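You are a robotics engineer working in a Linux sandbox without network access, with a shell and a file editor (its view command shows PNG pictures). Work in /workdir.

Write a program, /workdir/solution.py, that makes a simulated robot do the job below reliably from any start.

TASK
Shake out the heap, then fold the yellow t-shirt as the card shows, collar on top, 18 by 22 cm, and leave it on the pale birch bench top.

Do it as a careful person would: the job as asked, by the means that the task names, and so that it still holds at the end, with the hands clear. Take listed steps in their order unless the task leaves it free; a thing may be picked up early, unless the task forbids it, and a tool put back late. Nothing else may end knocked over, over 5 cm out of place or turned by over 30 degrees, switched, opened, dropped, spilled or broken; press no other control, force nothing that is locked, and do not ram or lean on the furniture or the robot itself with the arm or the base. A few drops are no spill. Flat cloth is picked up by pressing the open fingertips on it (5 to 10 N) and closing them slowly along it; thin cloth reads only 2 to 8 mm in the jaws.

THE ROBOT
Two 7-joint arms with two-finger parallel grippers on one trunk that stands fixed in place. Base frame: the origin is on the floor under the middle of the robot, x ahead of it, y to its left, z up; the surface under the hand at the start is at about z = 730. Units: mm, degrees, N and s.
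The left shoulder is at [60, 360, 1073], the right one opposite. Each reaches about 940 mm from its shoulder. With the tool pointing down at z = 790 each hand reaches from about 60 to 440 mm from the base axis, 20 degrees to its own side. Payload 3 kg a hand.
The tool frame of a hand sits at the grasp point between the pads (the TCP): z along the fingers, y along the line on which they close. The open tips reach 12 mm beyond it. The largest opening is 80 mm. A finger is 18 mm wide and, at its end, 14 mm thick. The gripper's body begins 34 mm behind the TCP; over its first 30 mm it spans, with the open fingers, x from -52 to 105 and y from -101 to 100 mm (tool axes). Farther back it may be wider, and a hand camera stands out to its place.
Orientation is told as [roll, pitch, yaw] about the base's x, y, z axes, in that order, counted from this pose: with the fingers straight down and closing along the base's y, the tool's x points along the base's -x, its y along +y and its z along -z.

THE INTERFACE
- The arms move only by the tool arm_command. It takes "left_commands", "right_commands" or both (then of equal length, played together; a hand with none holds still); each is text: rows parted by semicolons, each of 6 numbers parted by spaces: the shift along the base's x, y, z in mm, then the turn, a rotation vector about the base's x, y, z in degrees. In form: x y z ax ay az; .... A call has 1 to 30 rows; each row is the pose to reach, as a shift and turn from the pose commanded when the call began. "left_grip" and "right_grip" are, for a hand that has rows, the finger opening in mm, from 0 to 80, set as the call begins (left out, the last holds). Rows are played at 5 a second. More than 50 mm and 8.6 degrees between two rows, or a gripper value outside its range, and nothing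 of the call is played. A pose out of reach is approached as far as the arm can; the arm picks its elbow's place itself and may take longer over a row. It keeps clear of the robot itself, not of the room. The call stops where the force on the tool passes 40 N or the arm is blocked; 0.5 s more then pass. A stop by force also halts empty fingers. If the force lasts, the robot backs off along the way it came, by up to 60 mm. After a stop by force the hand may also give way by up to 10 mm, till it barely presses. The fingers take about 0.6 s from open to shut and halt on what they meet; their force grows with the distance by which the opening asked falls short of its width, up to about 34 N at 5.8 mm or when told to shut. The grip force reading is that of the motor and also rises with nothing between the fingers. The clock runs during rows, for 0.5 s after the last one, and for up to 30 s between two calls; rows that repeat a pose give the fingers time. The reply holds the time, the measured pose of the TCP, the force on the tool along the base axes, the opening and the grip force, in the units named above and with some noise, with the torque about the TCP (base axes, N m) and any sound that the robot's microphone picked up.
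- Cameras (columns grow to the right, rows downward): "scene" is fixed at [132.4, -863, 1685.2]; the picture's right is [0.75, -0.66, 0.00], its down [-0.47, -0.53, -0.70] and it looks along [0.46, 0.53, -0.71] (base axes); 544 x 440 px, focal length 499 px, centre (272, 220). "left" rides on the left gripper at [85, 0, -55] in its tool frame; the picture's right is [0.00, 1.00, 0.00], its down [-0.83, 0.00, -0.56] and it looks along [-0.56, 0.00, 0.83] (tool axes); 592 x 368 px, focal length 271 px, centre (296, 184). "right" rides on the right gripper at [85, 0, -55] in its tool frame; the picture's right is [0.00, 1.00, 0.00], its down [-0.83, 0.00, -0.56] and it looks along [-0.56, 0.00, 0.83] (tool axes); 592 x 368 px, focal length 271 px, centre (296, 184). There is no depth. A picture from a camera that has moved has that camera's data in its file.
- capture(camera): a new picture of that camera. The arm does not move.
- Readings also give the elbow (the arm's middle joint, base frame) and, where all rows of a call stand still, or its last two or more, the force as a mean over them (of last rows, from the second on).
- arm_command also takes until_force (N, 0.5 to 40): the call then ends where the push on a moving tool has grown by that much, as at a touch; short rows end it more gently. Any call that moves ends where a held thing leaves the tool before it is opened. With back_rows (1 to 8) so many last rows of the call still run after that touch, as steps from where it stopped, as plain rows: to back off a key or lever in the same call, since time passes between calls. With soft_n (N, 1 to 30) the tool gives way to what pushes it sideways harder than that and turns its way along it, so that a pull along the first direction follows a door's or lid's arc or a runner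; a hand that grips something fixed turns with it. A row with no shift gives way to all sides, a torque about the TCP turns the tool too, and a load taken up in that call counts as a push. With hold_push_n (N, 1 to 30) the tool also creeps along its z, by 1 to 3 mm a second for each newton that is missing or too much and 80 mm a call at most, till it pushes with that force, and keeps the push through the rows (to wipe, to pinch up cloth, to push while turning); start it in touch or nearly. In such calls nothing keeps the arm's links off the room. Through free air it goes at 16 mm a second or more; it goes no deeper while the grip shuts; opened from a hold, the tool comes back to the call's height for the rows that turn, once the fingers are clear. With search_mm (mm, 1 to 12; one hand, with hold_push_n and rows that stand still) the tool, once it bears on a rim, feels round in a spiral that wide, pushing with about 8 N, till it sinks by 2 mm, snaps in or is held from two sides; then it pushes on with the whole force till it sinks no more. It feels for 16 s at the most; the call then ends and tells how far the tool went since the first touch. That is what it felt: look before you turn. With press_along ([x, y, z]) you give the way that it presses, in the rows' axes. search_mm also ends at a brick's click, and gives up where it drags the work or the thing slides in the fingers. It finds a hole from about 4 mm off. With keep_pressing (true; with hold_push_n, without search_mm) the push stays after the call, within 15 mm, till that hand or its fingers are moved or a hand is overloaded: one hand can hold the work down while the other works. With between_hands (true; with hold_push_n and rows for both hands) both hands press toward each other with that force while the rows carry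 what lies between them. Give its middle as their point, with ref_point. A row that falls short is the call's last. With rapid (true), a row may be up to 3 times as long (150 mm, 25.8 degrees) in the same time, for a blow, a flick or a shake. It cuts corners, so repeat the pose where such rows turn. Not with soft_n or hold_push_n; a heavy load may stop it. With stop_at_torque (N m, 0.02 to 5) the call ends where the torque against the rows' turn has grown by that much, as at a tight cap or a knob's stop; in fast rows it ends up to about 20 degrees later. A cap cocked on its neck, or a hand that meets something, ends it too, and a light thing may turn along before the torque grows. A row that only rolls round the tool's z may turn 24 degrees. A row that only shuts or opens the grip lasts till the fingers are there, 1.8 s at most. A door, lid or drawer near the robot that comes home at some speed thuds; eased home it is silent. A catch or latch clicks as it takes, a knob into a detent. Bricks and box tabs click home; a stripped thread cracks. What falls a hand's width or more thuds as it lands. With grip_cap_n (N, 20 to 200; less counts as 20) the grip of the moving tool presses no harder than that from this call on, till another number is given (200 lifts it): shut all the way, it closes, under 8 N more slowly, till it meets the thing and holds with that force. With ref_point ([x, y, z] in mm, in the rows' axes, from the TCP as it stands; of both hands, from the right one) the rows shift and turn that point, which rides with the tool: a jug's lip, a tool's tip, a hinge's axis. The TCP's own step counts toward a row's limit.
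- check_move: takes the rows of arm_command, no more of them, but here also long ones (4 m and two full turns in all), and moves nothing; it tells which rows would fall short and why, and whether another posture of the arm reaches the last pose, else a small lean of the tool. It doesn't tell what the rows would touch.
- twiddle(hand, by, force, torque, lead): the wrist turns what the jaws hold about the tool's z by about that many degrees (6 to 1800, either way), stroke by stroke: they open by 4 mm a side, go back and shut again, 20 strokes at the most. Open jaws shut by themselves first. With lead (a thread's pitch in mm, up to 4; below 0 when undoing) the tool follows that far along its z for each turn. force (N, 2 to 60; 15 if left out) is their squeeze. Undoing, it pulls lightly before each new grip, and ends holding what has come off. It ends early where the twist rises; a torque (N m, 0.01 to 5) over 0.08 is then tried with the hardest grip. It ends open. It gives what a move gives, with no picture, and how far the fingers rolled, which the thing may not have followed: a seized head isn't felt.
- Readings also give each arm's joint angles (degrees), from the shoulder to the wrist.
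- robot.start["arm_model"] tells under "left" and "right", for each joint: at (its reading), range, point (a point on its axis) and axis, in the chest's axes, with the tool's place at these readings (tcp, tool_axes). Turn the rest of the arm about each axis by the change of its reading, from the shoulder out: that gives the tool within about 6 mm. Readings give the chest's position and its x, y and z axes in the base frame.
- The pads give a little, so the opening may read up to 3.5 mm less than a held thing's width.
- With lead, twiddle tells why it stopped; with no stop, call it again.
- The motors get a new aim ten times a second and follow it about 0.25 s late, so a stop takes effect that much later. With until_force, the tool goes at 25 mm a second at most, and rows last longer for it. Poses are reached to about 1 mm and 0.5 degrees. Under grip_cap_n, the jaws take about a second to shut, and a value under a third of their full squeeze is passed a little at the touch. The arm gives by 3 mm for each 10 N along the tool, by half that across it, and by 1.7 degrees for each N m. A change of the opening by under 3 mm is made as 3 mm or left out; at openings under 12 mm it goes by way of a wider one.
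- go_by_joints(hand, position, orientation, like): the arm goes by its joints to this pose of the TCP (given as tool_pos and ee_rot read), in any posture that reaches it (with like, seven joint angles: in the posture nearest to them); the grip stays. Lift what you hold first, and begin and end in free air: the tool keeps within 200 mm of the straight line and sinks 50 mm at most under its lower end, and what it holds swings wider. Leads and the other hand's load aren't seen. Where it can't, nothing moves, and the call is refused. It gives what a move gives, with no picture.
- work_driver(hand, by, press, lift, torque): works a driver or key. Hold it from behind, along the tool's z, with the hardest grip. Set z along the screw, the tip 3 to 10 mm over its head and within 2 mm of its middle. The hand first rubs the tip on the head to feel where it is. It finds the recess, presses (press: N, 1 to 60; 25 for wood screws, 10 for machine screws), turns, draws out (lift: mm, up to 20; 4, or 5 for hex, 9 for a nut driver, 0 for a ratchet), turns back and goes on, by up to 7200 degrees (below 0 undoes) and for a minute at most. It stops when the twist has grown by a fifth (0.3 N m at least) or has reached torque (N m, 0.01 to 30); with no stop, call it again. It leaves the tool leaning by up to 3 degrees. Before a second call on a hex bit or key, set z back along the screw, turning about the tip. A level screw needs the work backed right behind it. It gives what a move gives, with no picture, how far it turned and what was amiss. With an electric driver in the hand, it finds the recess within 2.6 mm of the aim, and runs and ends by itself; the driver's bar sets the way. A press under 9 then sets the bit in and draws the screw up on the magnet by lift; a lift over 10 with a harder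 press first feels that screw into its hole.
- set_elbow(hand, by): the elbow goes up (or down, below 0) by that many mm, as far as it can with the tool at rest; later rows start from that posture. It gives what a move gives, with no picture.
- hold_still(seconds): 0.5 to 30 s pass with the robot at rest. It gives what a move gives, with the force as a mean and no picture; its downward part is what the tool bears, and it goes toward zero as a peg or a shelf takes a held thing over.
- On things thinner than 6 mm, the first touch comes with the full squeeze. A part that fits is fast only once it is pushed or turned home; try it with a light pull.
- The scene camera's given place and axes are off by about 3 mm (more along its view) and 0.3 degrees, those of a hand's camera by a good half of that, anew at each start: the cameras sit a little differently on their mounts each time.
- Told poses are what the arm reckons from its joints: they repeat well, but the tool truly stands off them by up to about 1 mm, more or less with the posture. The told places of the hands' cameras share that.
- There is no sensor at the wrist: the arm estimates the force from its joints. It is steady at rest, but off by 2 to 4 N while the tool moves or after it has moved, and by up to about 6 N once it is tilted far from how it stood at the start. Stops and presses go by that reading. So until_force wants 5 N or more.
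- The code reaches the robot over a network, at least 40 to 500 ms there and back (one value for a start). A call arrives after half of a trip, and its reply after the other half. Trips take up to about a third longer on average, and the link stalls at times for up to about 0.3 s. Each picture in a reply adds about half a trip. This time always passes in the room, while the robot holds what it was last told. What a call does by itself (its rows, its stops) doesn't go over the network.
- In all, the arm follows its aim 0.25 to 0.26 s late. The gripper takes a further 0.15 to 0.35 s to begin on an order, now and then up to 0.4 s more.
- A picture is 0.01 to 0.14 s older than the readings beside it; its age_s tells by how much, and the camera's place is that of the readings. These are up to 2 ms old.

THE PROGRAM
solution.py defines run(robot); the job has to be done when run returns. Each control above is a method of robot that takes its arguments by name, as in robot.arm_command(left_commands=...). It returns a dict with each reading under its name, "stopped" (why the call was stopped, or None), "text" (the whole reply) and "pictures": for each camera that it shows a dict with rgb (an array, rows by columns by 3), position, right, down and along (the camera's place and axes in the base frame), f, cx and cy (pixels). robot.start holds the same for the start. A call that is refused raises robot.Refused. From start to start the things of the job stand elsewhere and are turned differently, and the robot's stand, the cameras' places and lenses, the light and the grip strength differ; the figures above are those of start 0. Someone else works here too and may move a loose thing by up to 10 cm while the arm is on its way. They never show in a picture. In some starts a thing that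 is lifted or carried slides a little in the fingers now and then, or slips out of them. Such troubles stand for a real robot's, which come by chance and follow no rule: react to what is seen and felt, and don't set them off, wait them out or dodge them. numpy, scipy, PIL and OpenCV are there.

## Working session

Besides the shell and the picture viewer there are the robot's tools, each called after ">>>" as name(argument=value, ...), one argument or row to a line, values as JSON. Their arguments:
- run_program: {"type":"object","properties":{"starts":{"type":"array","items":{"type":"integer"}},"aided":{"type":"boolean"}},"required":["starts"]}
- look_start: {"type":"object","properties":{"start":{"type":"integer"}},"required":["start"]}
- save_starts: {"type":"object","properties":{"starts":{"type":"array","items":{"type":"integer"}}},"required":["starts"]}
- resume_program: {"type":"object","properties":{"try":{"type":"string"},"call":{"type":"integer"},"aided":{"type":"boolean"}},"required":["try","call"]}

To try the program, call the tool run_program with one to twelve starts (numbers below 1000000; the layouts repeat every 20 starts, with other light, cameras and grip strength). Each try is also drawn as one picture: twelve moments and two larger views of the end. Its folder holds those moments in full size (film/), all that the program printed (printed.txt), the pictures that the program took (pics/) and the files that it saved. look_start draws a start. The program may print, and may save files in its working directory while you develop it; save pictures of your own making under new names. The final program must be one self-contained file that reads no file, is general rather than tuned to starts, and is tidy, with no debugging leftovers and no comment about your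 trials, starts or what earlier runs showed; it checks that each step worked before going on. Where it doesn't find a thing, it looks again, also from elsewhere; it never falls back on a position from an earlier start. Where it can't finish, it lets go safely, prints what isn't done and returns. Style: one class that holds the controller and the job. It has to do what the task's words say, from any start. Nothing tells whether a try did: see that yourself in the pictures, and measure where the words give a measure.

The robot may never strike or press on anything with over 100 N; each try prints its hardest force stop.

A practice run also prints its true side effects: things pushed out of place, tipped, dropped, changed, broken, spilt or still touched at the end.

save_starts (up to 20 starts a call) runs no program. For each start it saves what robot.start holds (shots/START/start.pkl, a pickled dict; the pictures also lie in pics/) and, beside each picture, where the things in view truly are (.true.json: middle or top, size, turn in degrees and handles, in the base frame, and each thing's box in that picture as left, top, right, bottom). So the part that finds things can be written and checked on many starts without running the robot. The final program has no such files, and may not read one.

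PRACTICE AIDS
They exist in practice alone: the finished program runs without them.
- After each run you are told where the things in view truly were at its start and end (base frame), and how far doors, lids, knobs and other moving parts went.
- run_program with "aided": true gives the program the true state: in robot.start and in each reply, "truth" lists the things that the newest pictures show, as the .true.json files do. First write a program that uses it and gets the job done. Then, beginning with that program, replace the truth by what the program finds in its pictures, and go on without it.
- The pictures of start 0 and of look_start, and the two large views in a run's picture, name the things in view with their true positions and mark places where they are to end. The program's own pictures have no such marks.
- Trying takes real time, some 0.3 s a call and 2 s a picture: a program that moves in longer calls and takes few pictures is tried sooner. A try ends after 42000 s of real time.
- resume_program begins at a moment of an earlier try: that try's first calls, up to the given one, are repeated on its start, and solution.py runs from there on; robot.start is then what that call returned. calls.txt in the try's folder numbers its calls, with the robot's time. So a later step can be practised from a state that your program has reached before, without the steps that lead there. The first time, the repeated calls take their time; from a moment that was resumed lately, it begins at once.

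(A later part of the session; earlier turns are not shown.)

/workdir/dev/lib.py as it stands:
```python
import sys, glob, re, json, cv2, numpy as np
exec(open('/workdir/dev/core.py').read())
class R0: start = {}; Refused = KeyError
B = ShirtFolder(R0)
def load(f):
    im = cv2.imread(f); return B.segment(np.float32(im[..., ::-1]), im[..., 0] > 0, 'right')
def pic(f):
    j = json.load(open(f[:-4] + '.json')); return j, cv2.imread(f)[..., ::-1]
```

>>> run_program(
  starts=[60,61,62,63,64,65,66,67,68,69,70,71],
  aided=true,
)

```text
start 60: the program ran to its end; ended at 262 s after 132 calls; force stops 0; side effects: none; picture: runs/016_start60/film.png
truly, at the start (base frame, mm): pale birch bench top top [650.0, -30.0, 730.0], turned -90.0 degrees; yellow t-shirt middle [487.0, -99.0, 762.0], its own corners (two of the hem, then the upper outer ends) [[566.0, -95.0, 731.0], [494.0, -104.0, 731.0], [438.0, -1.0, 731.0], [542.0, -176.0, 731.0]], the middle of its top edge [403.0, -77.0, 735.0], 21% lying open; folding card middle [905.0, -131.0, 863.0], turned -84.0 degrees
truly, at the end (base frame, mm): pale birch bench top top [650.0, -30.0, 730.0], turned -90.0 degrees; yellow t-shirt middle [557.0, -1.0, 742.0], its own corners (two of the hem, then the upper outer ends) [[450.0, -55.0, 738.0], [454.0, 78.0, 735.0], [526.0, -70.0, 750.0], [534.0, 56.0, 739.0]], the middle of its top edge [447.0, -8.0, 732.0], 27% lying open
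The shirt is folded as the card shows.

start 61: the program ran to its end; ended at 316 s after 155 calls; force stops 0; side effects: none; picture: runs/016_start61/film.png
truly, at the start (base frame, mm): pale birch bench top top [650.0, -30.0, 730.0], turned -90.0 degrees; yellow t-shirt middle [487.0, -99.0, 762.0], its own corners (two of the hem, then the upper outer ends) [[566.0, -95.0, 731.0], [494.0, -104.0, 731.0], [438.0, -1.0, 731.0], [542.0, -176.0, 731.0]], the middle of its top edge [403.0, -77.0, 735.0], 21% lying open; folding card middle [902.0, -67.0, 863.0], turned -99.0 degrees
truly, at the end (base frame, mm): pale birch bench top top [650.0, -30.0, 730.0], turned -90.0 degrees; yellow t-shirt middle [507.0, 1.0, 744.0], its own corners (two of the hem, then the upper outer ends) [[393.0, -65.0, 735.0], [419.0, 43.0, 742.0], [483.0, -55.0, 751.0], [494.0, 80.0, 741.0]], the middle of its top edge [399.0, 9.0, 732.0], 26% lying open
The shirt is folded as the card shows.

start 62: the program ran to its end; ended at 300 s after 154 calls; force stops 0; side effects: none; picture: runs/016_start62/film.png
truly, at the start (base frame, mm): pale birch bench top top [650.0, -30.0, 730.0], turned -90.0 degrees; yellow t-shirt middle [487.0, -99.0, 762.0], its own corners (two of the hem, then the upper outer ends) [[566.0, -95.0, 731.0], [494.0, -104.0, 731.0], [438.0, -1.0, 731.0], [542.0, -176.0, 731.0]], the middle of its top edge [403.0, -77.0, 735.0], 21% lying open; folding card middle [907.0, -26.0, 863.0], turned -85.0 degrees
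truly, at the end (base frame, mm): pale birch bench top top [650.0, -30.0, 730.0], turned -90.0 degrees; yellow t-shirt middle [520.0, 9.0, 745.0], its own corners (two of the hem, then the upper outer ends) [[462.0, -17.0, 731.0], [445.0, 24.0, 732.0], [500.0, -45.0, 753.0], [509.0, 87.0, 739.0]], the middle of its top edge [427.0, 19.0, 732.0], 22% lying open; handle of the big window middle [244.0, 619.0, 1177.0], turned to 0.0 degrees (shut 0.0, open 90.0)
truly, parts that move: handle of the big window turns from 0 (shut) to 90 (open) degrees: 0 at the start, 0 to 0 on the way, 0 at the end
The shirt is folded as the card shows.

start 63: the program ran to its end; ended at 347 s after 179 calls; force stops 0; side effects: none; picture: runs/016_start63/film.png
truly, at the start (base frame, mm): pale birch bench top top [650.0, -30.0, 730.0], turned -90.0 degrees; yellow t-shirt middle [493.0, -81.0, 762.0], its own corners (two of the hem, then the upper outer ends) [[414.0, -86.0, 731.0], [486.0, -77.0, 731.0], [542.0, -179.0, 731.0], [438.0, -4.0, 731.0]], the middle of its top edge [577.0, -103.0, 735.0], 20% lying open; folding card middle [923.0, -108.0, 863.0], turned -93.0 degrees
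truly, at the end (base frame, mm): pale birch bench top top [650.0, -30.0, 730.0], turned -90.0 degrees; yellow t-shirt middle [510.0, 4.0, 743.0], its own corners (two of the hem, then the upper outer ends) [[411.0, -54.0, 736.0], [407.0, 31.0, 737.0], [489.0, -52.0, 744.0], [502.0, 79.0, 739.0]], the middle of its top edge [395.0, 14.0, 732.0], 25% lying open
The shirt is folded as the card shows.

start 64: the program ran to its end; ended at 288 s after 155 calls; force stops 0; side effects: none; picture: runs/016_start64/film.png
truly, at the start (base frame, mm): pale birch bench top top [650.0, -30.0, 730.0], turned -90.0 degrees; yellow t-shirt middle [487.0, -99.0, 762.0], its own corners (two of the hem, then the upper outer ends) [[566.0, -95.0, 731.0], [494.0, -104.0, 731.0], [438.0, -1.0, 731.0], [542.0, -176.0, 731.0]], the middle of its top edge [403.0, -77.0, 735.0], 21% lying open
truly, at the end (base frame, mm): pale birch bench top top [650.0, -30.0, 730.0], turned -90.0 degrees; yellow t-shirt middle [557.0, 7.0, 742.0], its own corners (two of the hem, then the upper outer ends) [[451.0, -43.0, 735.0], [449.0, 56.0, 737.0], [527.0, -50.0, 743.0], [538.0, 84.0, 746.0]], the middle of its top edge [445.0, 27.0, 733.0], 26% lying open; handle of the big window middle [244.0, 619.0, 1177.0], turned to 0.0 degrees (shut 0.0, open 90.0)
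truly, parts that move: handle of the big window turns from 0 (shut) to 90 (open) degrees: 0 at the start, 0 to 0 on the way, 0 at the end
The shirt is folded as the card shows.

start 65: the program ran to its end; ended at 482 s after 249 calls; force stops 0; side effects: none; picture: runs/016_start65/film.png
truly, at the start (base frame, mm): pale birch bench top top [650.0, -30.0, 730.0], turned -90.0 degrees; yellow t-shirt middle [493.0, -81.0, 762.0], its own corners (two of the hem, then the upper outer ends) [[414.0, -86.0, 731.0], [486.0, -77.0, 731.0], [542.0, -179.0, 731.0], [438.0, -4.0, 731.0]], the middle of its top edge [577.0, -103.0, 735.0], 20% lying open; folding card middle [908.0, -132.0, 863.0], turned -88.0 degrees
truly, at the end (base frame, mm): pale birch bench top top [650.0, -30.0, 730.0], turned -90.0 degrees; yellow t-shirt middle [514.0, 2.0, 741.0], its own corners (two of the hem, then the upper outer ends) [[394.0, -55.0, 738.0], [404.0, 39.0, 735.0], [485.0, -59.0, 744.0], [510.0, 73.0, 739.0]], the middle of its top edge [408.0, 14.0, 734.0], 26% lying open
The shirt is folded as the card shows.

start 66: the program ran to its end; ended at 451 s after 191 calls; force stops 0; side effects: none; picture: runs/016_start66/film.png
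truly, at the start (base frame, mm): pale birch bench top top [650.0, -30.0, 730.0], turned -90.0 degrees; yellow t-shirt middle [493.0, -81.0, 762.0], its own corners (two of the hem, then the upper outer ends) [[414.0, -86.0, 731.0], [486.0, -77.0, 731.0], [542.0, -179.0, 731.0], [438.0, -4.0, 731.0]], the middle of its top edge [577.0, -103.0, 735.0], 20% lying open; folding card middle [900.0, -50.0, 863.0], turned -81.0 degrees
truly, at the end (base frame, mm): pale birch bench top top [650.0, -30.0, 730.0], turned -90.0 degrees; yellow t-shirt middle [532.0, 6.0, 744.0], its own corners (two of the hem, then the upper outer ends) [[428.0, -24.0, 733.0], [440.0, 60.0, 757.0], [512.0, -54.0, 746.0], [538.0, 79.0, 740.0]], the middle of its top edge [423.0, 13.0, 739.0], 24% lying open
The shirt is folded as the card shows.

start 67: the program ran to its end; ended at 409 s after 176 calls; force stops 0; side effects: none; picture: runs/016_start67/film.png
truly, at the start (base frame, mm): pale birch bench top top [650.0, -30.0, 730.0], turned -90.0 degrees; yellow t-shirt middle [487.0, -99.0, 762.0], its own corners (two of the hem, then the upper outer ends) [[566.0, -95.0, 731.0], [494.0, -104.0, 731.0], [438.0, -1.0, 731.0], [542.0, -176.0, 731.0]], the middle of its top edge [403.0, -77.0, 735.0], 21% lying open; folding card middle [932.0, -107.0, 863.0], turned -91.0 degrees
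truly, at the end (base frame, mm): pale birch bench top top [650.0, -30.0, 730.0], turned -90.0 degrees; yellow t-shirt middle [522.0, -2.0, 743.0], its own corners (two of the hem, then the upper outer ends) [[415.0, -58.0, 738.0], [416.0, 35.0, 733.0], [483.0, -73.0, 751.0], [525.0, 61.0, 742.0]], the middle of its top edge [406.0, -14.0, 733.0], 25% lying open
The shirt is folded as the card shows.

start 68: the program ran to its end; ended at 379 s after 199 calls; force stops 0; side effects: none; picture: runs/016_start68/film.png
truly, at the start (base frame, mm): pale birch bench top top [650.0, -30.0, 730.0], turned -90.0 degrees; yellow t-shirt middle [493.0, -81.0, 762.0], its own corners (two of the hem, then the upper outer ends) [[414.0, -86.0, 731.0], [486.0, -77.0, 731.0], [542.0, -179.0, 731.0], [438.0, -4.0, 731.0]], the middle of its top edge [577.0, -103.0, 735.0], 20% lying open; folding card middle [924.0, -51.0, 863.0], turned -90.0 degrees
truly, at the end (base frame, mm): pale birch bench top top [650.0, -30.0, 730.0], turned -90.0 degrees; yellow t-shirt middle [553.0, 1.0, 742.0], its own corners (two of the hem, then the upper outer ends) [[445.0, -53.0, 744.0], [441.0, 36.0, 735.0], [534.0, -60.0, 744.0], [536.0, 74.0, 738.0]], the middle of its top edge [444.0, 5.0, 736.0], 26% lying open
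The shirt is folded as the card shows.

start 69: the program ran to its end; ended at 524 s after 221 calls; force stops 0; side effects: none; picture: runs/016_start69/film.png
truly, at the start (base frame, mm): pale birch bench top top [650.0, -30.0, 730.0], turned -90.0 degrees; yellow t-shirt middle [487.0, -99.0, 762.0], its own corners (two of the hem, then the upper outer ends) [[566.0, -95.0, 731.0], [494.0, -104.0, 731.0], [438.0, -1.0, 731.0], [542.0, -176.0, 731.0]], the middle of its top edge [403.0, -77.0, 735.0], 21% lying open; handle of the big window middle [244.0, 619.0, 1177.0], turned to 0.0 degrees (shut 0.0, open 90.0); folding card middle [916.0, -32.0, 863.0], turned -87.0 degrees
truly, at the end (base frame, mm): pale birch bench top top [650.0, -30.0, 730.0], turned -90.0 degrees; yellow t-shirt middle [509.0, 2.0, 743.0], its own corners (two of the hem, then the upper outer ends) [[400.0, -54.0, 736.0], [400.0, 50.0, 735.0], [480.0, -49.0, 751.0], [475.0, 57.0, 745.0]], the middle of its top edge [405.0, 2.0, 732.0], 26% lying open; handle of the big window middle [244.0, 619.0, 1177.0], turned to 0.0 degrees (shut 0.0, open 90.0)
truly, parts that move: handle of the big window turns from 0 (shut) to 90 (open) degrees: 0 at the start, 0 to 0 on the way, 0 at the end
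The shirt is folded as the card shows.

start 70: the program ran to its end; ended at 440 s after 214 calls; force stops 0; side effects: none; picture: runs/016_start70/film.png
truly, at the start (base frame, mm): pale birch bench top top [650.0, -30.0, 730.0], turned -90.0 degrees; yellow t-shirt middle [493.0, -81.0, 762.0], its own corners (two of the hem, then the upper outer ends) [[414.0, -86.0, 731.0], [486.0, -77.0, 731.0], [542.0, -179.0, 731.0], [438.0, -4.0, 731.0]], the middle of its top edge [577.0, -103.0, 735.0], 20% lying open; folding card middle [912.0, -87.0, 863.0], turned -87.0 degrees
truly, at the end (base frame, mm): pale birch bench top top [650.0, -30.0, 730.0], turned -90.0 degrees; yellow t-shirt middle [525.0, 0.0, 744.0], its own corners (two of the hem, then the upper outer ends) [[432.0, -21.0, 733.0], [428.0, 21.0, 735.0], [512.0, -60.0, 751.0], [520.0, 49.0, 742.0]], the middle of its top edge [423.0, -3.0, 735.0], 23% lying open
The shirt is folded as the card shows.

start 71: the program ran to its end; ended at 276 s after 149 calls; force stops 0; side effects: none; picture: runs/016_start71/film.png
truly, at the start (base frame, mm): pale birch bench top top [650.0, -30.0, 730.0], turned -90.0 degrees; yellow t-shirt middle [487.0, -99.0, 762.0], its own corners (two of the hem, then the upper outer ends) [[566.0, -95.0, 731.0], [494.0, -104.0, 731.0], [438.0, -1.0, 731.0], [542.0, -176.0, 731.0]], the middle of its top edge [403.0, -77.0, 735.0], 21% lying open; folding card middle [920.0, -106.0, 863.0], turned -93.0 degrees
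truly, at the end (base frame, mm): pale birch bench top top [650.0, -30.0, 730.0], turned -90.0 degrees; yellow t-shirt middle [517.0, 0.0, 744.0], its own corners (two of the hem, then the upper outer ends) [[412.0, -41.0, 737.0], [416.0, 16.0, 740.0], [503.0, -62.0, 753.0], [509.0, 62.0, 739.0]], the middle of its top edge [405.0, -3.0, 734.0], 24% lying open
The shirt is folded as the card shows.
```

```bash
cd /workdir; sed -i 's/\[-3:\]\])/[-4:]])/' dev/stereo.py; O="60 64 68 61 65 69 62 66 70 63 67 71"; python3 dev/stereo.py $(for s in $O; do echo runs/016_start$s; done); for s in $O; do echo -n "$s "; grep -E 'NECK|STRIP|PACK|DONE|FINAL' runs/016_start$s/log.txt | sed -E 's/ u -.*//; s/^ +//' | tr '\n' ' '; echo; done; for s in $O; do echo -n "$s "; grep SLEEVES runs/016_start$s/log.txt | awk '{printf "%s %s/%s L%s | ", substr($2,1,1),$4,$5,$6}'; echo; done
```

```text
016_start60 rect 207x226 fill 0.86 bench 1 z10/50/99 [17. 23. 32.] true top 33
016_start64 rect 201x226 fill 0.85 bench -3 z10/50/99 [15. 21. 35.] true top 36
016_start68 rect 194x229 fill 0.88 bench 2 z10/50/99 [19. 25. 34.] true top 33
016_start61 rect 189x225 fill 0.89 bench 0 z10/50/99 [16. 24. 36.] true top 37
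016_start65 rect 196x223 fill 0.89 bench -1 z10/50/99 [16. 21. 41.] true top 30
016_start69 rect 191x221 fill 0.90 bench -1 z10/50/99 [17. 23. 43.] true top 33
016_start62 rect 174x211 fill 0.92 bench 2 z10/50/99 [23. 28. 45.] true top 43
016_start66 rect 182x222 fill 0.91 bench 9 z10/50/99 [28. 34. 44.] true top 36
016_start70 rect 172x226 fill 0.90 bench 0 z10/50/99 [21. 27. 38.] true top 35
016_start63 rect 185x231 fill 0.91 bench 3 z10/50/99 [21. 28. 35.] true top 33
016_start67 rect 189x231 fill 0.86 bench 0 z10/50/99 [16. 23. 35.] true top 38
016_start71 rect 178x223 fill 0.92 bench 0 z10/50/99 [21. 27. 36.] true top 37
60 NECK 79 STRIP L 437 w [164 170 168 167 162] PACK L 222 w [176 176 176 173 171] DONE L 216 w [204 201 189 179 173] FINAL True W 206 L 216 out [9. 9.] neck -15 
64 NECK 78 STRIP L 433 w [171 171 162 164 161] PACK L 223 w [173 173 174 173 170] DONE L 212 w [197 189 180 170 162] FINAL True W 199 L 212 out [ 9. 10.] neck 19 
68 NECK 81 STRIP L 435 w [165 173 170 167 156] PACK L 222 w [176 177 176 173 167] DONE L 219 w [188 186 182 174 168] FINAL True W 191 L 219 out [6. 3.] neck 12 
61 NECK 90 STRIP L 435 w [153 162 164 161 156] PACK L 221 w [173 171 171 168 162] DONE L 213 w [185 184 180 170 167] FINAL True W 188 L 213 out [6. 2.] neck 16 
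65 NECK 89 STRIP L 438 w [165 170 170 167 161] PACK L 229 w [174 174 176 174 168] DONE L 213 w [186 185 179 173 170] FINAL True W 190 L 213 out [9. 4.] neck 9 
69 NECK 83 STRIP L 434 w [161 171 173 168 159] PACK L 216 w [177 174 173 170 165] DONE L 210 w [186 182 177 174 173] FINAL True W 187 L 210 out [6. 4.] neck 5 
62 NECK 81 STRIP L 439 w [155 159 164 164 162] PACK L 227 w [173 168 171 164 162] DONE L 205 w [168 171 170 168 170] FINAL True W 174 L 205 out [2. 1.] neck -8 
66 NECK 89 STRIP L 441 w [170 174 173 171 165] PACK L 229 w [183 179 180 177 176] DONE L 213 w [182 174 177 170 173] FINAL True W 185 L 213 out [8. 2.] neck 4 
70 NECK 83 STRIP L 435 w [165 170 164 162 159] PACK L 224 w [171 174 174 171 165] DONE L 212 w [168 168 168 165 164] FINAL True W 171 L 212 out [3. 1.] neck -2 
63 NECK 83 STRIP L 443 w [167 170 168 167 155] PACK L 225 w [174 173 173 171 164] DONE L 218 w [183 177 182 179 171] FINAL True W 184 L 218 out [4. 1.] neck 11 
67 NECK 95 STRIP L 438 w [168 168 167 165 156] PACK L 222 w [174 176 177 176 174] DONE L 218 w [182 179 171 168 170] FINAL True W 185 L 218 out [7. 7.] neck -15 
71 NECK 85 STRIP L 439 w [158 170 171 165 159] PACK L 225 w [177 174 174 173 167] DONE L 210 w [173 171 173 170 173] FINAL True W 177 L 210 out [4. 2.] neck 2 
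60 T 234/252 L441 | T 243/249 L436 | 
64 F 239/208 L436 | T 241/243 L428 | 
68 F 227/204 L442 | F 240/240 L436 | T 244/245 L428 | 
61 F 226/245 L435 | T 232/242 L432 | 
65 F 193/245 L432 | F 250/179 L435 | F 234/179 L438 | F 231/190 L439 | F 208/244 L437 | T 232/246 L435 | 
69 T 227/246 L439 | F 241/188 L433 | F 241/205 L431 | F 242/221 L430 | F 239/196 L437 | T 239/242 L433 | 
62 F 235/213 L442 | T 236/245 L438 | 
66 T 228/247 L442 | F 246/225 L437 | T 249/248 L434 | 
70 T 234/240 L437 | F 247/214 L430 | F 250/215 L428 | T 249/228 L432 | 
63 T 242/240 L441 | T 248/249 L436 | 
67 F 244/175 L440 | F 224/209 L414 | F 231/233 L418 | T 244/234 L427 | 
71 F 200/245 L439 | T 246/246 L436 | 
```

View /workdir/tmp/a.png

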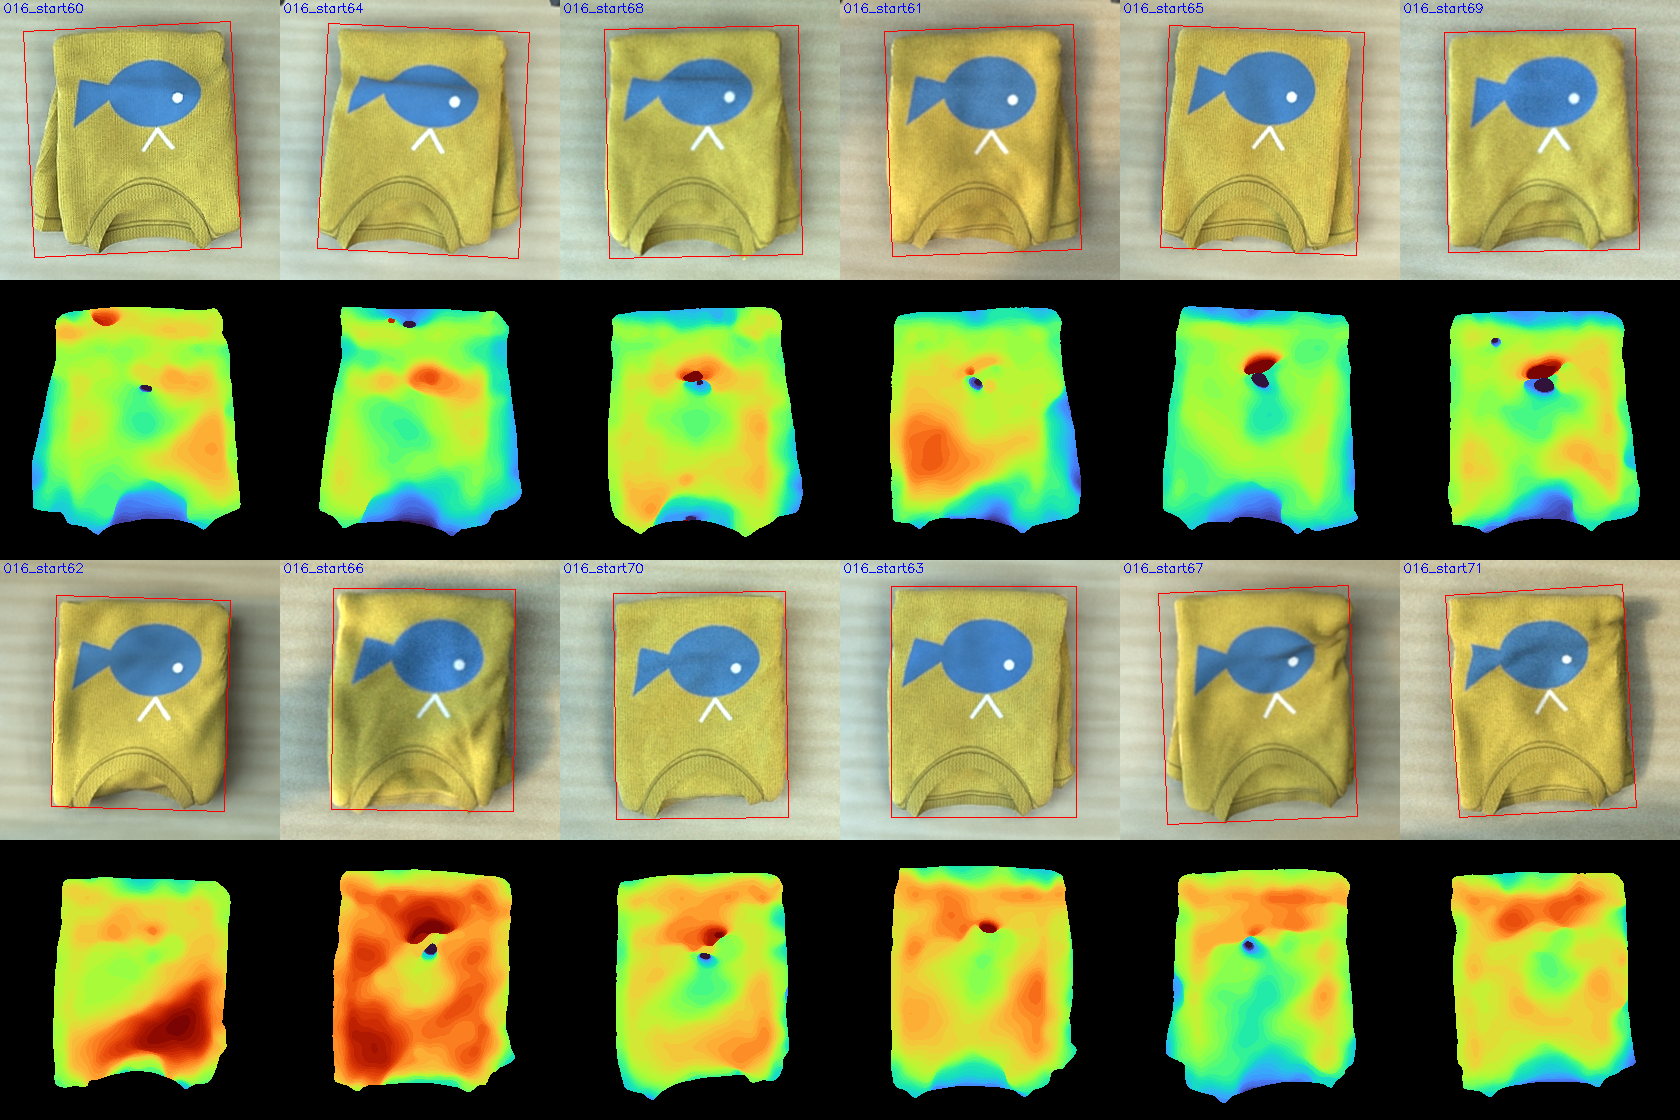

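```bash
cd /workdir; wc -l dev/core.py; cat dev/r5.py; sed -n 1,420p dev/core.py
```

```text
707 dev/core.py

TRIES = 1
GRIP_U = (135, 147)[START // 2 % 2]
SHORT = 22
END_BITE = (30, 38, 30)[START // 4 % 3]
def TURN(x, y):
    return [[(x, y, 60), (x - 20, 0, 150), (400, 0, 215), (385, 0, 215), (395, 0, 200), (430, 0, 178), (600, 0, 28), (615, 0, 13)],
            [(x, y, 60), (x - 30, 0, 150), (385, 0, 208), (370, 0, 208), (380, 0, 195), (415, 0, 175, 0, 10), (570, 0, 30, 0, 24), (585, 0, 14, 0, 24)],
            [(x, y, 10), (x - 50, 0, 60), (310, 0, 130), (335, 0, 162), (400, 0, 176), (470, 0, 164, 0, 12), (528, 0, 134, 0, 24), (568, 0, 80, 0, 24), (586, 0, 30, 0, 24), (588, 0, 14, 0, 24)],
            [(x, y, 10), (x - 40, 0, 70), (340, 0, 160), (345, 0, 188), (385, 0, 192), (440, 0, 180, 0, 10), (505, 0, 136, 0, 24), (550, 0, 78, 0, 24), (570, 0, 30, 0, 24), (572, 0, 14, 0, 24)]][START % 4]
def run(robot):
    Dev(robot).work()
"""Shake out a heaped t-shirt, spread it face down, fold it as the card shows and turn it over."""
from contextlib import suppress
from types import SimpleNamespace

import cv2
import numpy as np
from scipy import ndimage, optimize
from scipy.spatial.transform import Rotation

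SIDE = {"left": 1, "right": -1}
OTHER = {"left": "right", "right": "left"}

# One half of the shirt's pattern in mm: (out from the middle, up from the hem).
HEM, ARMPIT, CUFF_LOW, CUFF_TOP = (161, 0), (163, 252), (200, 238), (250, 320)
SHOULDER, NECK, NAPE = (143, 393), (54, 436), (0, 422)
HALF = [HEM, ARMPIT, CUFF_LOW, CUFF_TOP, SHOULDER, NECK]
PATTERN = np.array(HALF + [NAPE] + [(-u, v) for u, v in HALF[::-1]], float)

# The map is the bench seen from above: rows run toward the robot, columns to its right.
MAP_CORNER = np.array([800.0, 540.0])
MAP_SHAPE = (390, 760)
MAP_STEP = 1.5

BENCH = 730.0
TIP = 13.0  # from the TCP to where the fingertips bear
PRESS = 7.0
BITE = 20  # how far from an edge the cloth is taken
HEM_PLACE = 280.0  # where the hem is laid, ahead of the robot

# What the card asks for.
WIDTH, LENGTH, TOLERANCE, STICK_OUT, HUMP = 180.0, 220.0, 17.0, 10.0, 17.0
STRIP = WIDTH - 14  # folds widen as the shirt is doubled and turned over


def unit(v):
    return np.asarray(v, float) / np.linalg.norm(v)


def normal(v):
    return np.array([-v[1], v[0]])


def heading(v):
    return np.degrees(np.arctan2(v[1], v[0]))


def direction(degrees):
    return np.array([np.cos(np.radians(degrees)), np.sin(np.radians(degrees))])


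def turn(roll=0.0, pitch=0.0, yaw=0.0):
    return Rotation.from_euler("xyz", [roll, pitch, yaw], degrees=True)


def yellowness(image):
    red, green, blue = np.moveaxis(np.log(image + 4), -1, 0)
    return np.minimum(red, green) - blue


def largest(mask):
    labels, _ = ndimage.label(mask)
    return labels == 1 + np.argmax(np.bincount(labels.ravel(), minlength=2)[1:])


class ShirtFolder:
    def __init__(self, robot):
        self.robot = robot
        self.state = robot.start
        self.mishaps = (RuntimeError, robot.Refused)
        self.last_try = False
        self.yellow_from = dict.fromkeys(SIDE, 0.45)

    # ------------------------------------------------------------------ moving

    def place(self, hand):
        return np.array(self.state[hand + "_tool_pos"], float)

    def attitude(self, hand):
        return turn(*self.state[hand + "_ee_rot"])

    @staticmethod
    def above(xy, height):
        """The TCP's place with the fingertips that high over a point of the bench."""
        return np.array([xy[0], xy[1], BENCH + TIP + height])

    @staticmethod
    def arm_root(hand):
        return np.array([60.0, 360.0 * SIDE[hand], 1073.0])

    def arm_shape(self, hand, place, attitude):
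        """Balls (x, y, z, radius) that fill out an arm with its hand in that pose."""
        def square_to(v, axis):
            return unit(v - axis * (v @ axis))

        root = self.arm_root(hand)
        flange, palm, camera, *ends = place + attitude.apply(
            [[0, 0, 207], [0, 0, 100], [-85, 0, 55], [0, 72, 70], [0, -72, 70]])
        wrist = flange - 88 * square_to(flange - root, unit(flange - place))
        reach, way = np.linalg.norm(wrist - root), unit(wrist - root)
        bend = np.arccos(np.clip((327 ** 2 + reach ** 2 - 393 ** 2) / (2 * 327 * reach), -1, 1))
        elbow = root + 327 * (np.cos(bend) * way + np.sin(bend) * square_to(np.array([0, 0, 1]), way))
        return np.vstack([np.linspace([*a, radius], [*b, radius], 10) for a, b, radius in (
            (root, elbow, 65), (elbow, wrist, 62), (wrist, flange, 50), (flange, palm, 48), (*ends, 36),
            (palm, camera, 24))])

    def clearance(self, poses):
        """The gap between the arms with the hands in these poses."""
        left, right = (self.arm_shape(h, *poses.get(h, (self.place(h), self.attitude(h)))) for h in SIDE)
        return (np.linalg.norm(left[:, None, :3] - right[:, :3], axis=2) - left[:, 3:] - right[:, 3]).min()

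    def command(self, **arguments):
        self.state = self.robot.arm_command(**arguments)

    def move(self, ways, grip=None, step=48.0, **options):
        """Lead each hand through its list of (place, attitude); None keeps the last one."""
        rapid = step > 50
        swing = 20.0 if rapid else 8.0
        rows = {hand: [(self.place(hand), self.attitude(hand))] for hand in ways}
        for goals in zip(*ways.values()):
            legs = {}
            for hand, (place, attitude) in zip(ways, goals):
                p, r = rows[hand][-1]
                legs[hand] = (p, r, np.zeros(3) if place is None else place - p,
                              np.zeros(3) if attitude is None else (attitude * r.inv()).as_rotvec())
            count = int(np.ceil(max(max(np.linalg.norm(shift) / step, np.degrees(np.linalg.norm(spin)) / swing, 1)
                                    for _, _, shift, spin in legs.values())))
            for hand, (p, r, shift, spin) in legs.items():
                rows[hand] += [(p + shift * k / count, Rotation.from_rotvec(spin * k / count) * r)
                               for k in range(1, count + 1)]
        gaps = [self.clearance(dict(zip(rows, poses))) for poses in zip(*rows.values())]
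        if min(gaps) < min(gaps[0] - 1, 12):
            raise RuntimeError("the arms would come too close to each other")
        for first in range(1, len(gaps), 30):
            arguments = dict(options, rapid=True) if rapid else dict(options)
            for hand in ways:
                p0, r0 = self.place(hand), self.attitude(hand)
                arguments[hand + "_commands"] = "; ".join(
                    " ".join(f"{x:.2f}" for x in [*(p - p0), *(r * r0.inv()).as_rotvec(degrees=True)])
                    for p, r in rows[hand][first:first + 30])
                if grip is not None:
                    arguments[hand + "_grip"] = grip
            self.command(**arguments)
            if options:
                continue
            if self.state["stopped"]:
                raise RuntimeError(f"a move was stopped: {self.state['stopped']}")
            if any(np.linalg.norm(self.place(h) - rows[h][:first + 30][-1][0]) > 25 for h in ways):
                raise RuntimeError("a move fell short")

    @staticmethod
    def closing_along(hand, line, facing=0.0):
        """Fingers down and closing along this line, with the camera rather on the hand's own side."""
        middle = facing - 40 * SIDE[hand]
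        return turn(yaw=(heading(line) - middle) % 180 - 90 + middle)

    def overhead(self, hand, xy, height):
        """A place over that point, but no nearer to the shoulder than the arm can fold."""
        root = self.arm_root(hand)[:2]
        return self.above(root + unit(xy - root) * max(np.linalg.norm(xy - root), 345), height)

    @staticmethod
    def near_first(places):
        """The hands in groups that may move together: one behind the other, they go in turn."""
        hands = sorted(places, key=lambda hand: places[hand][0])
        return [[hand] for hand in hands] if places[hands[-1]][0] - places[hands[0]][0] > 150 else [hands]

    def pinch(self, edges, bite=BITE, opening=BITE + 6, facing=0.0, thick=0):
        """Take the cloth at each hand's (point of an edge, outward direction); tell how far in each one took it.

        The inner fingertip is pressed on the cloth, a bite from the edge, and draws it against the outer one.
        A hand that comes up empty tries again farther in.
        """
        attitudes = {h: self.closing_along(h, outward, facing) for h, (_, outward) in edges.items()}
        spots = {h: edge - (bite - opening / 2) * outward for h, (edge, outward) in edges.items()}
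        for group in self.near_first(spots):
            self.move({h: [(self.overhead(h, spots[h], 140), attitudes[h]), (self.above(spots[h], 40 + thick), None)]
                       for h in group}, grip=opening, step=100)
        bites = {}
        for deeper in (0, 12, 20):
            for hand in spots:
                bites[hand] = bite + deeper
                expected, outward = edges[hand]
                edge = self.edge_below(hand, outward)
                if len(edges) > 1 and np.linalg.norm(edge - expected) > 20:
                    raise RuntimeError("the shirt is not where it was seen")
                spots[hand] = edge - (bites[hand] - opening / 2) * outward
            self.move({h: [(self.above(p, height + thick), attitudes[h]) for height in (25, 12, 4)]
                       for h, p in spots.items()})
            self.press_and_close(spots)
            spots = {h: p for h, p in spots.items() if self.state[h + "_width"] < 1.5}
            if not spots:
                return bites
            opening += 4
            self.move({h: [(self.above(p, 40 + thick), None)] for h, p in spots.items()}, step=15)
            self.move({h: [(None, None)] * 2 for h in spots}, grip=opening)
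        raise RuntimeError("the cloth would not be picked up")

    def press_and_close(self, hands):
        for _ in range(4):
            self.move({h: [(None, None)] * 4 for h in hands}, hold_push_n=PRESS)
            if all(self.state[h + "_wrist_force"][2] > 0.55 * PRESS for h in hands):
                break
        self.move({h: [(None, None)] for h in hands}, grip=0, hold_push_n=PRESS)
        if self.state["stopped"]:
            self.move({h: [(None, None)] for h in hands}, grip=0)

    def check_hold(self, hands):
        for hand in hands:
            if self.state[hand + "_width"] < 0.8:
                raise RuntimeError(f"the {hand} hand holds no cloth")

    def let_go(self, strokes, opening=30):
        """Open the fingers and leave with each hand's stroke, which brushes the edge that it held flat."""
        ends = {h: self.place(h) + [*stroke, 0] for h, stroke in strokes.items()}
        nearest = min(end[0] for end in ends.values())
        self.move({h: [(None, None)] * 4 + [((self.place(h) + end) / 2, None), (end, None), (end + [0, 0, 35], None),
                                            (self.overhead(h, end[:2], 100 + 0.3 * (end[0] - nearest)), None)]
                   for h, end in ends.items()}, grip=opening)

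    # ------------------------------------------------------------------ seeing

    @staticmethod
    def to_bench(cells):
        return MAP_CORNER - np.asarray(cells, float) * MAP_STEP

    def viewpoint(self, x, y, height):
        """The pose that has the hand's camera look down from there, past its fingers."""
        attitude = turn(pitch=23)
        return np.array([x, y, BENCH + height]) - attitude.apply([-85, 0, 55]), attitude

    @staticmethod
    def project(picture, points):
        rays = points - picture["position"]
        scale = picture["f"] / np.maximum(rays @ picture["along"], 1)
        return (np.float32(picture["cx"] - 0.5 + scale * (rays @ picture["right"])),
                np.float32(picture["cy"] - 0.5 + scale * (rays @ picture["down"])))

    def edge_below(self, hand, outward):
        """A close look at where the cloth ends under a hand, on the line along which its fingers close."""
        picture = self.robot.capture(camera=hand)["pictures"][hand]
        offsets = np.arange(-35, 30)
        line = self.place(hand)[:2] + offsets[:, None] * outward
        columns, rows = self.project(picture, np.insert(line, 2, BENCH + 4, axis=1)[None])
        colours = cv2.remap(cv2.blur(np.float32(picture["rgb"]), (3, 7)), columns, rows, cv2.INTER_LINEAR)[0]
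        cloth = largest(yellowness(colours) > self.yellow_from[hand])
        if cloth.sum() < 6:
            raise RuntimeError(f"there is no cloth under the {hand} hand")
        return line[cloth][-1]

    def photograph(self, hand):
        """A picture from a hand's camera, blackened where its open fingers hide the bench."""
        picture = dict(self.robot.capture(camera=hand)["pictures"][hand])
        tips = self.place(hand) + self.attitude(hand).apply([[-12, -35, -15], [-12, 35, -15]])
        columns, rows = np.int32(self.project(picture, tips))
        picture["rgb"] = np.maximum(picture["rgb"], 1)
        picture["rgb"][rows[0]:, :columns[0]] = 0
        picture["rgb"][rows[1]:, columns[1]:] = 0
        return picture

    def rectify(self, picture, height):
        """The picture drawn on the map, for things that high over the bench, and where it is valid."""
        points = np.dstack([self.to_bench(np.moveaxis(np.indices(MAP_SHAPE), 0, -1)),
                            np.full(MAP_SHAPE, BENCH + height)])
        columns, rows = self.project(picture, points)
        valid = cv2.remap(np.float32(picture["rgb"][..., 0] > 0), columns, rows, cv2.INTER_LINEAR) > 0.999
        return cv2.remap(np.float32(picture["rgb"]), columns, rows, cv2.INTER_LINEAR), valid

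    def segment(self, image, valid, hand):
        smooth = cv2.GaussianBlur(image, (0, 0), 0.7)
        blueness = np.log((smooth[..., 2] + 4) / (smooth[..., 0] + 4))
        self.yellow_from[hand] = np.percentile(yellowness(smooth)[valid], 40) + 0.3
        yellow = ndimage.binary_opening(valid & (yellowness(smooth) > self.yellow_from[hand]), np.ones((3, 3)))
        cloth = largest(yellow)
        motif = ndimage.binary_opening(valid & (blueness > np.median(blueness[valid]) + 0.75), np.ones((3, 3)))
        motif &= ndimage.distance_transform_edt(~cloth) * MAP_STEP < 40
        seam = ndimage.binary_closing(cloth | motif, iterations=3) & ndimage.binary_dilation(motif, iterations=4)
        cloth = ndimage.binary_fill_holes(cloth | seam)
        return SimpleNamespace(cloth=cloth, points=self.to_bench(np.argwhere(cloth)),
                               found=cloth.sum() * MAP_STEP ** 2 > 5000, face_up=motif.sum() * MAP_STEP ** 2 > 1500)

    def park(self, hands=tuple(SIDE)):
        """Take empty hands up and aside, the farther one first, by their joints, which sets the elbows upright."""
        for hand in sorted(hands, key=lambda h: -self.place(h)[0]):
            place, yaw = self.above((470, 330 * SIDE[hand]), 400), -30 * SIDE[hand]
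            try:
                self.state = self.robot.go_by_joints(hand=hand, position=place.tolist(), orientation=[0, 0, yaw],
                                                     like=[4, -26, 0, 135, 0, 72, -26])
            except self.robot.Refused:
                self.move({hand: [(place, turn(yaw=yaw))]})

    def look(self, hand="right", x=490, y=0, height=570):
        """Map the shirt from above."""
        self.move({hand: [self.viewpoint(x, y, height)]}, grip=80, step=110)
        return self.segment(*self.rectify(self.photograph(hand), 3), hand)

    def survey(self):
        """Find the shirt with both hands out of the way, from other places too if need be."""
        self.park()
        for hand, y in (("right", 0), ("left", 120), ("right", -220)):
            view = self.look(hand, y=y)
            self.park([hand])
            if view.found:
                return view
        raise RuntimeError("the shirt is nowhere to be seen")

    @staticmethod
    def fold_pattern(angle, offset):
        """The pattern folded along a line: the part that stays and the part that is turned over."""
        across = direction(angle)
        beyond = (PATTERN - PATTERN.mean(0)) @ across - offset
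        stays, turned = [], []
        for p, q, a, b in zip(PATTERN, np.roll(PATTERN, -1, 0), beyond, np.roll(beyond, -1)):
            if a > 0:
                turned.append(p - 2 * a * across)
            else:
                stays.append(p)
            if (a > 0) != (b > 0):
                stays.append(p + (q - p) * a / (a - b))
                turned.append(stays[-1])
        return [np.array(part) for part in (stays, turned) if part]

    def fit(self, view):
        """Explain the outline as the pattern, lying flat or folded along one line."""
        shrink = 3
        target = cv2.resize(np.uint8(view.cloth[:, :-1]) * 255, None, fx=1 / shrink, fy=1 / shrink,
                            interpolation=cv2.INTER_AREA)
        target = cv2.blur(target, (3, 3))

        def lay(points, x, y, yaw):
            return np.array([x, y]) + points @ np.array([-normal(direction(yaw)), direction(yaw)])

        def draw(parts, *pose):
            canvas = np.zeros_like(target)
            for part in parts:
                cells = ((MAP_CORNER - lay(part, *pose)) / MAP_STEP - (shrink - 1) / 2) / shrink
                cv2.fillPoly(canvas, [np.int32(np.round(cells[:, ::-1] * 16))], 255, cv2.LINE_8, 4)
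            return canvas

        def misfit(parts, *pose):
            return cv2.norm(cv2.blur(draw(parts, *pose), (3, 3)), target, cv2.NORM_L1) / total

        total = max(float(target.sum()), 1.0)
        folds = [(0, 400)] + [(angle, offset) for angle in range(0, 360, 15) for offset in (0, 40, 80, 130)]
        guesses = []
        for fold in folds:
            parts = self.fold_pattern(*fold)
            home = self.to_bench(np.array(MAP_SHAPE) / 2) - lay(np.vstack(parts).mean(0), 0, 0, 90)
            middle = self.to_bench(np.argwhere(draw(parts, *home, 90)).mean(0) * shrink + 1) - home
            poses = [(*(view.points.mean(0) - lay(middle, 0, 0, yaw)), yaw) for yaw in range(0, 360, 15)]
            guesses.append(min((misfit(parts, *pose), pose + fold) for pose in poses))
        results = [optimize.minimize(lambda q: misfit(self.fold_pattern(*q[3:]), *q[:3]), guess, method="Nelder-Mead",
                                     options={"initial_simplex": guess + np.vstack([np.zeros(5), np.diag([15, 15, 6, 6, 15])]),
                                              "xatol": 0.3, "fatol": 1e-3, "maxfev": 300})
                   for _, guess in guesses[:1] + sorted(guesses[1:])[:8]]
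        flat = results[0].fun < 0.22
        best = results[0] if flat else min(results, key=lambda result: result.fun)
        pose, (angle, offset) = best.x[:3], best.x[3:]
        parts = [np.float32(lay(part, *pose)) for part in self.fold_pattern(angle, offset)]

        def locate(point):
            """Where a point of the pattern lies, whether it is turned over and how clear it is of other layers."""
            beyond = max((point - PATTERN.mean(0)) @ direction(angle) - offset, 0)
            place = lay(point - 2 * beyond * direction(angle), *pose)
            others = parts[:1] if beyond else parts[1:]
            return SimpleNamespace(place=place, turned=beyond > 0, clear=min(
                [-cv2.pointPolygonTest(part, tuple(place), True) for part in others], default=np.inf))

        return SimpleNamespace(misfit=best.fun, flat=flat, parts=parts, locate=locate)

    @staticmethod
    def tip_near(view, guess, outward, radius=60):
        """The point of the cloth near the guess that stands out farthest that way."""
        distance = np.linalg.norm(view.points - guess, axis=1)
        near = view.points[distance < distance.min() + radius]
        return near[np.argmax(near @ outward)]

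    @staticmethod
    def pointing(view, tip):
        """A tip of the cloth with the way that it points."""
        return tip, unit(tip - view.points[np.linalg.norm(view.points - tip, axis=1) < 45].mean(0) + 1e-3)

    @staticmethod
    def edge_from(view, point, outward):
        """Where the cloth ends on the way outward through that point, with that way."""
        offsets = view.points - point
        passed = offsets[abs(offsets @ normal(outward)) < 3] @ outward
        if not len(passed):
            raise RuntimeError("an edge of the shirt is not where it should be")
        return point + passed.max() * outward, outward

    @staticmethod
    def frame(view, origin, along):
        """The cloth in axes of the shirt: u to the left of the origin, v along."""
        offsets = view.points - origin
        return SimpleNamespace(origin=origin, along=along, u=offsets @ normal(along), v=offsets @ along,
                               at=lambda u, v: origin + u * normal(along) + v * along)

    def measure(self, view, body, weights=(0.5, 0.5)):
        """The frame of a shirt that lies lengthwise, from its (right, left) sides over a stretch from the near end."""
        if not view.found:
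            raise RuntimeError("the shirt is out of sight")
        along = np.array([1.0, 0.0])
        for _ in range(3):
            u, v = view.points @ normal(along), view.points @ along
            near = np.percentile(v, 0.5) - 1
            levels = near + np.arange(*body, 5)
            if levels[-1] > v.max():
                raise RuntimeError("the shirt is shorter than it should be")
            sides = np.array([[u[abs(v - level) < 2].min(), u[abs(v - level) < 2].max()] for level in levels])
            middle = np.median(sides @ weights)
            frame = self.frame(view, near * along + middle * normal(along), along)
            frame.sides = sides - middle
            along = unit(along + np.polyfit(levels, sides @ weights, 1)[0] * normal(along))
        return frame

    @staticmethod
    def find_neck(u, v, near=0):
        """Where across the shirt its neck lies, from the outline of the end that v points to."""
        us, span = near + np.arange(-104, 105), np.arange(-68, 69)
        outline = np.array([v[abs(u - at) < 1.2].max(initial=v.max() - 45) for at in us])
```

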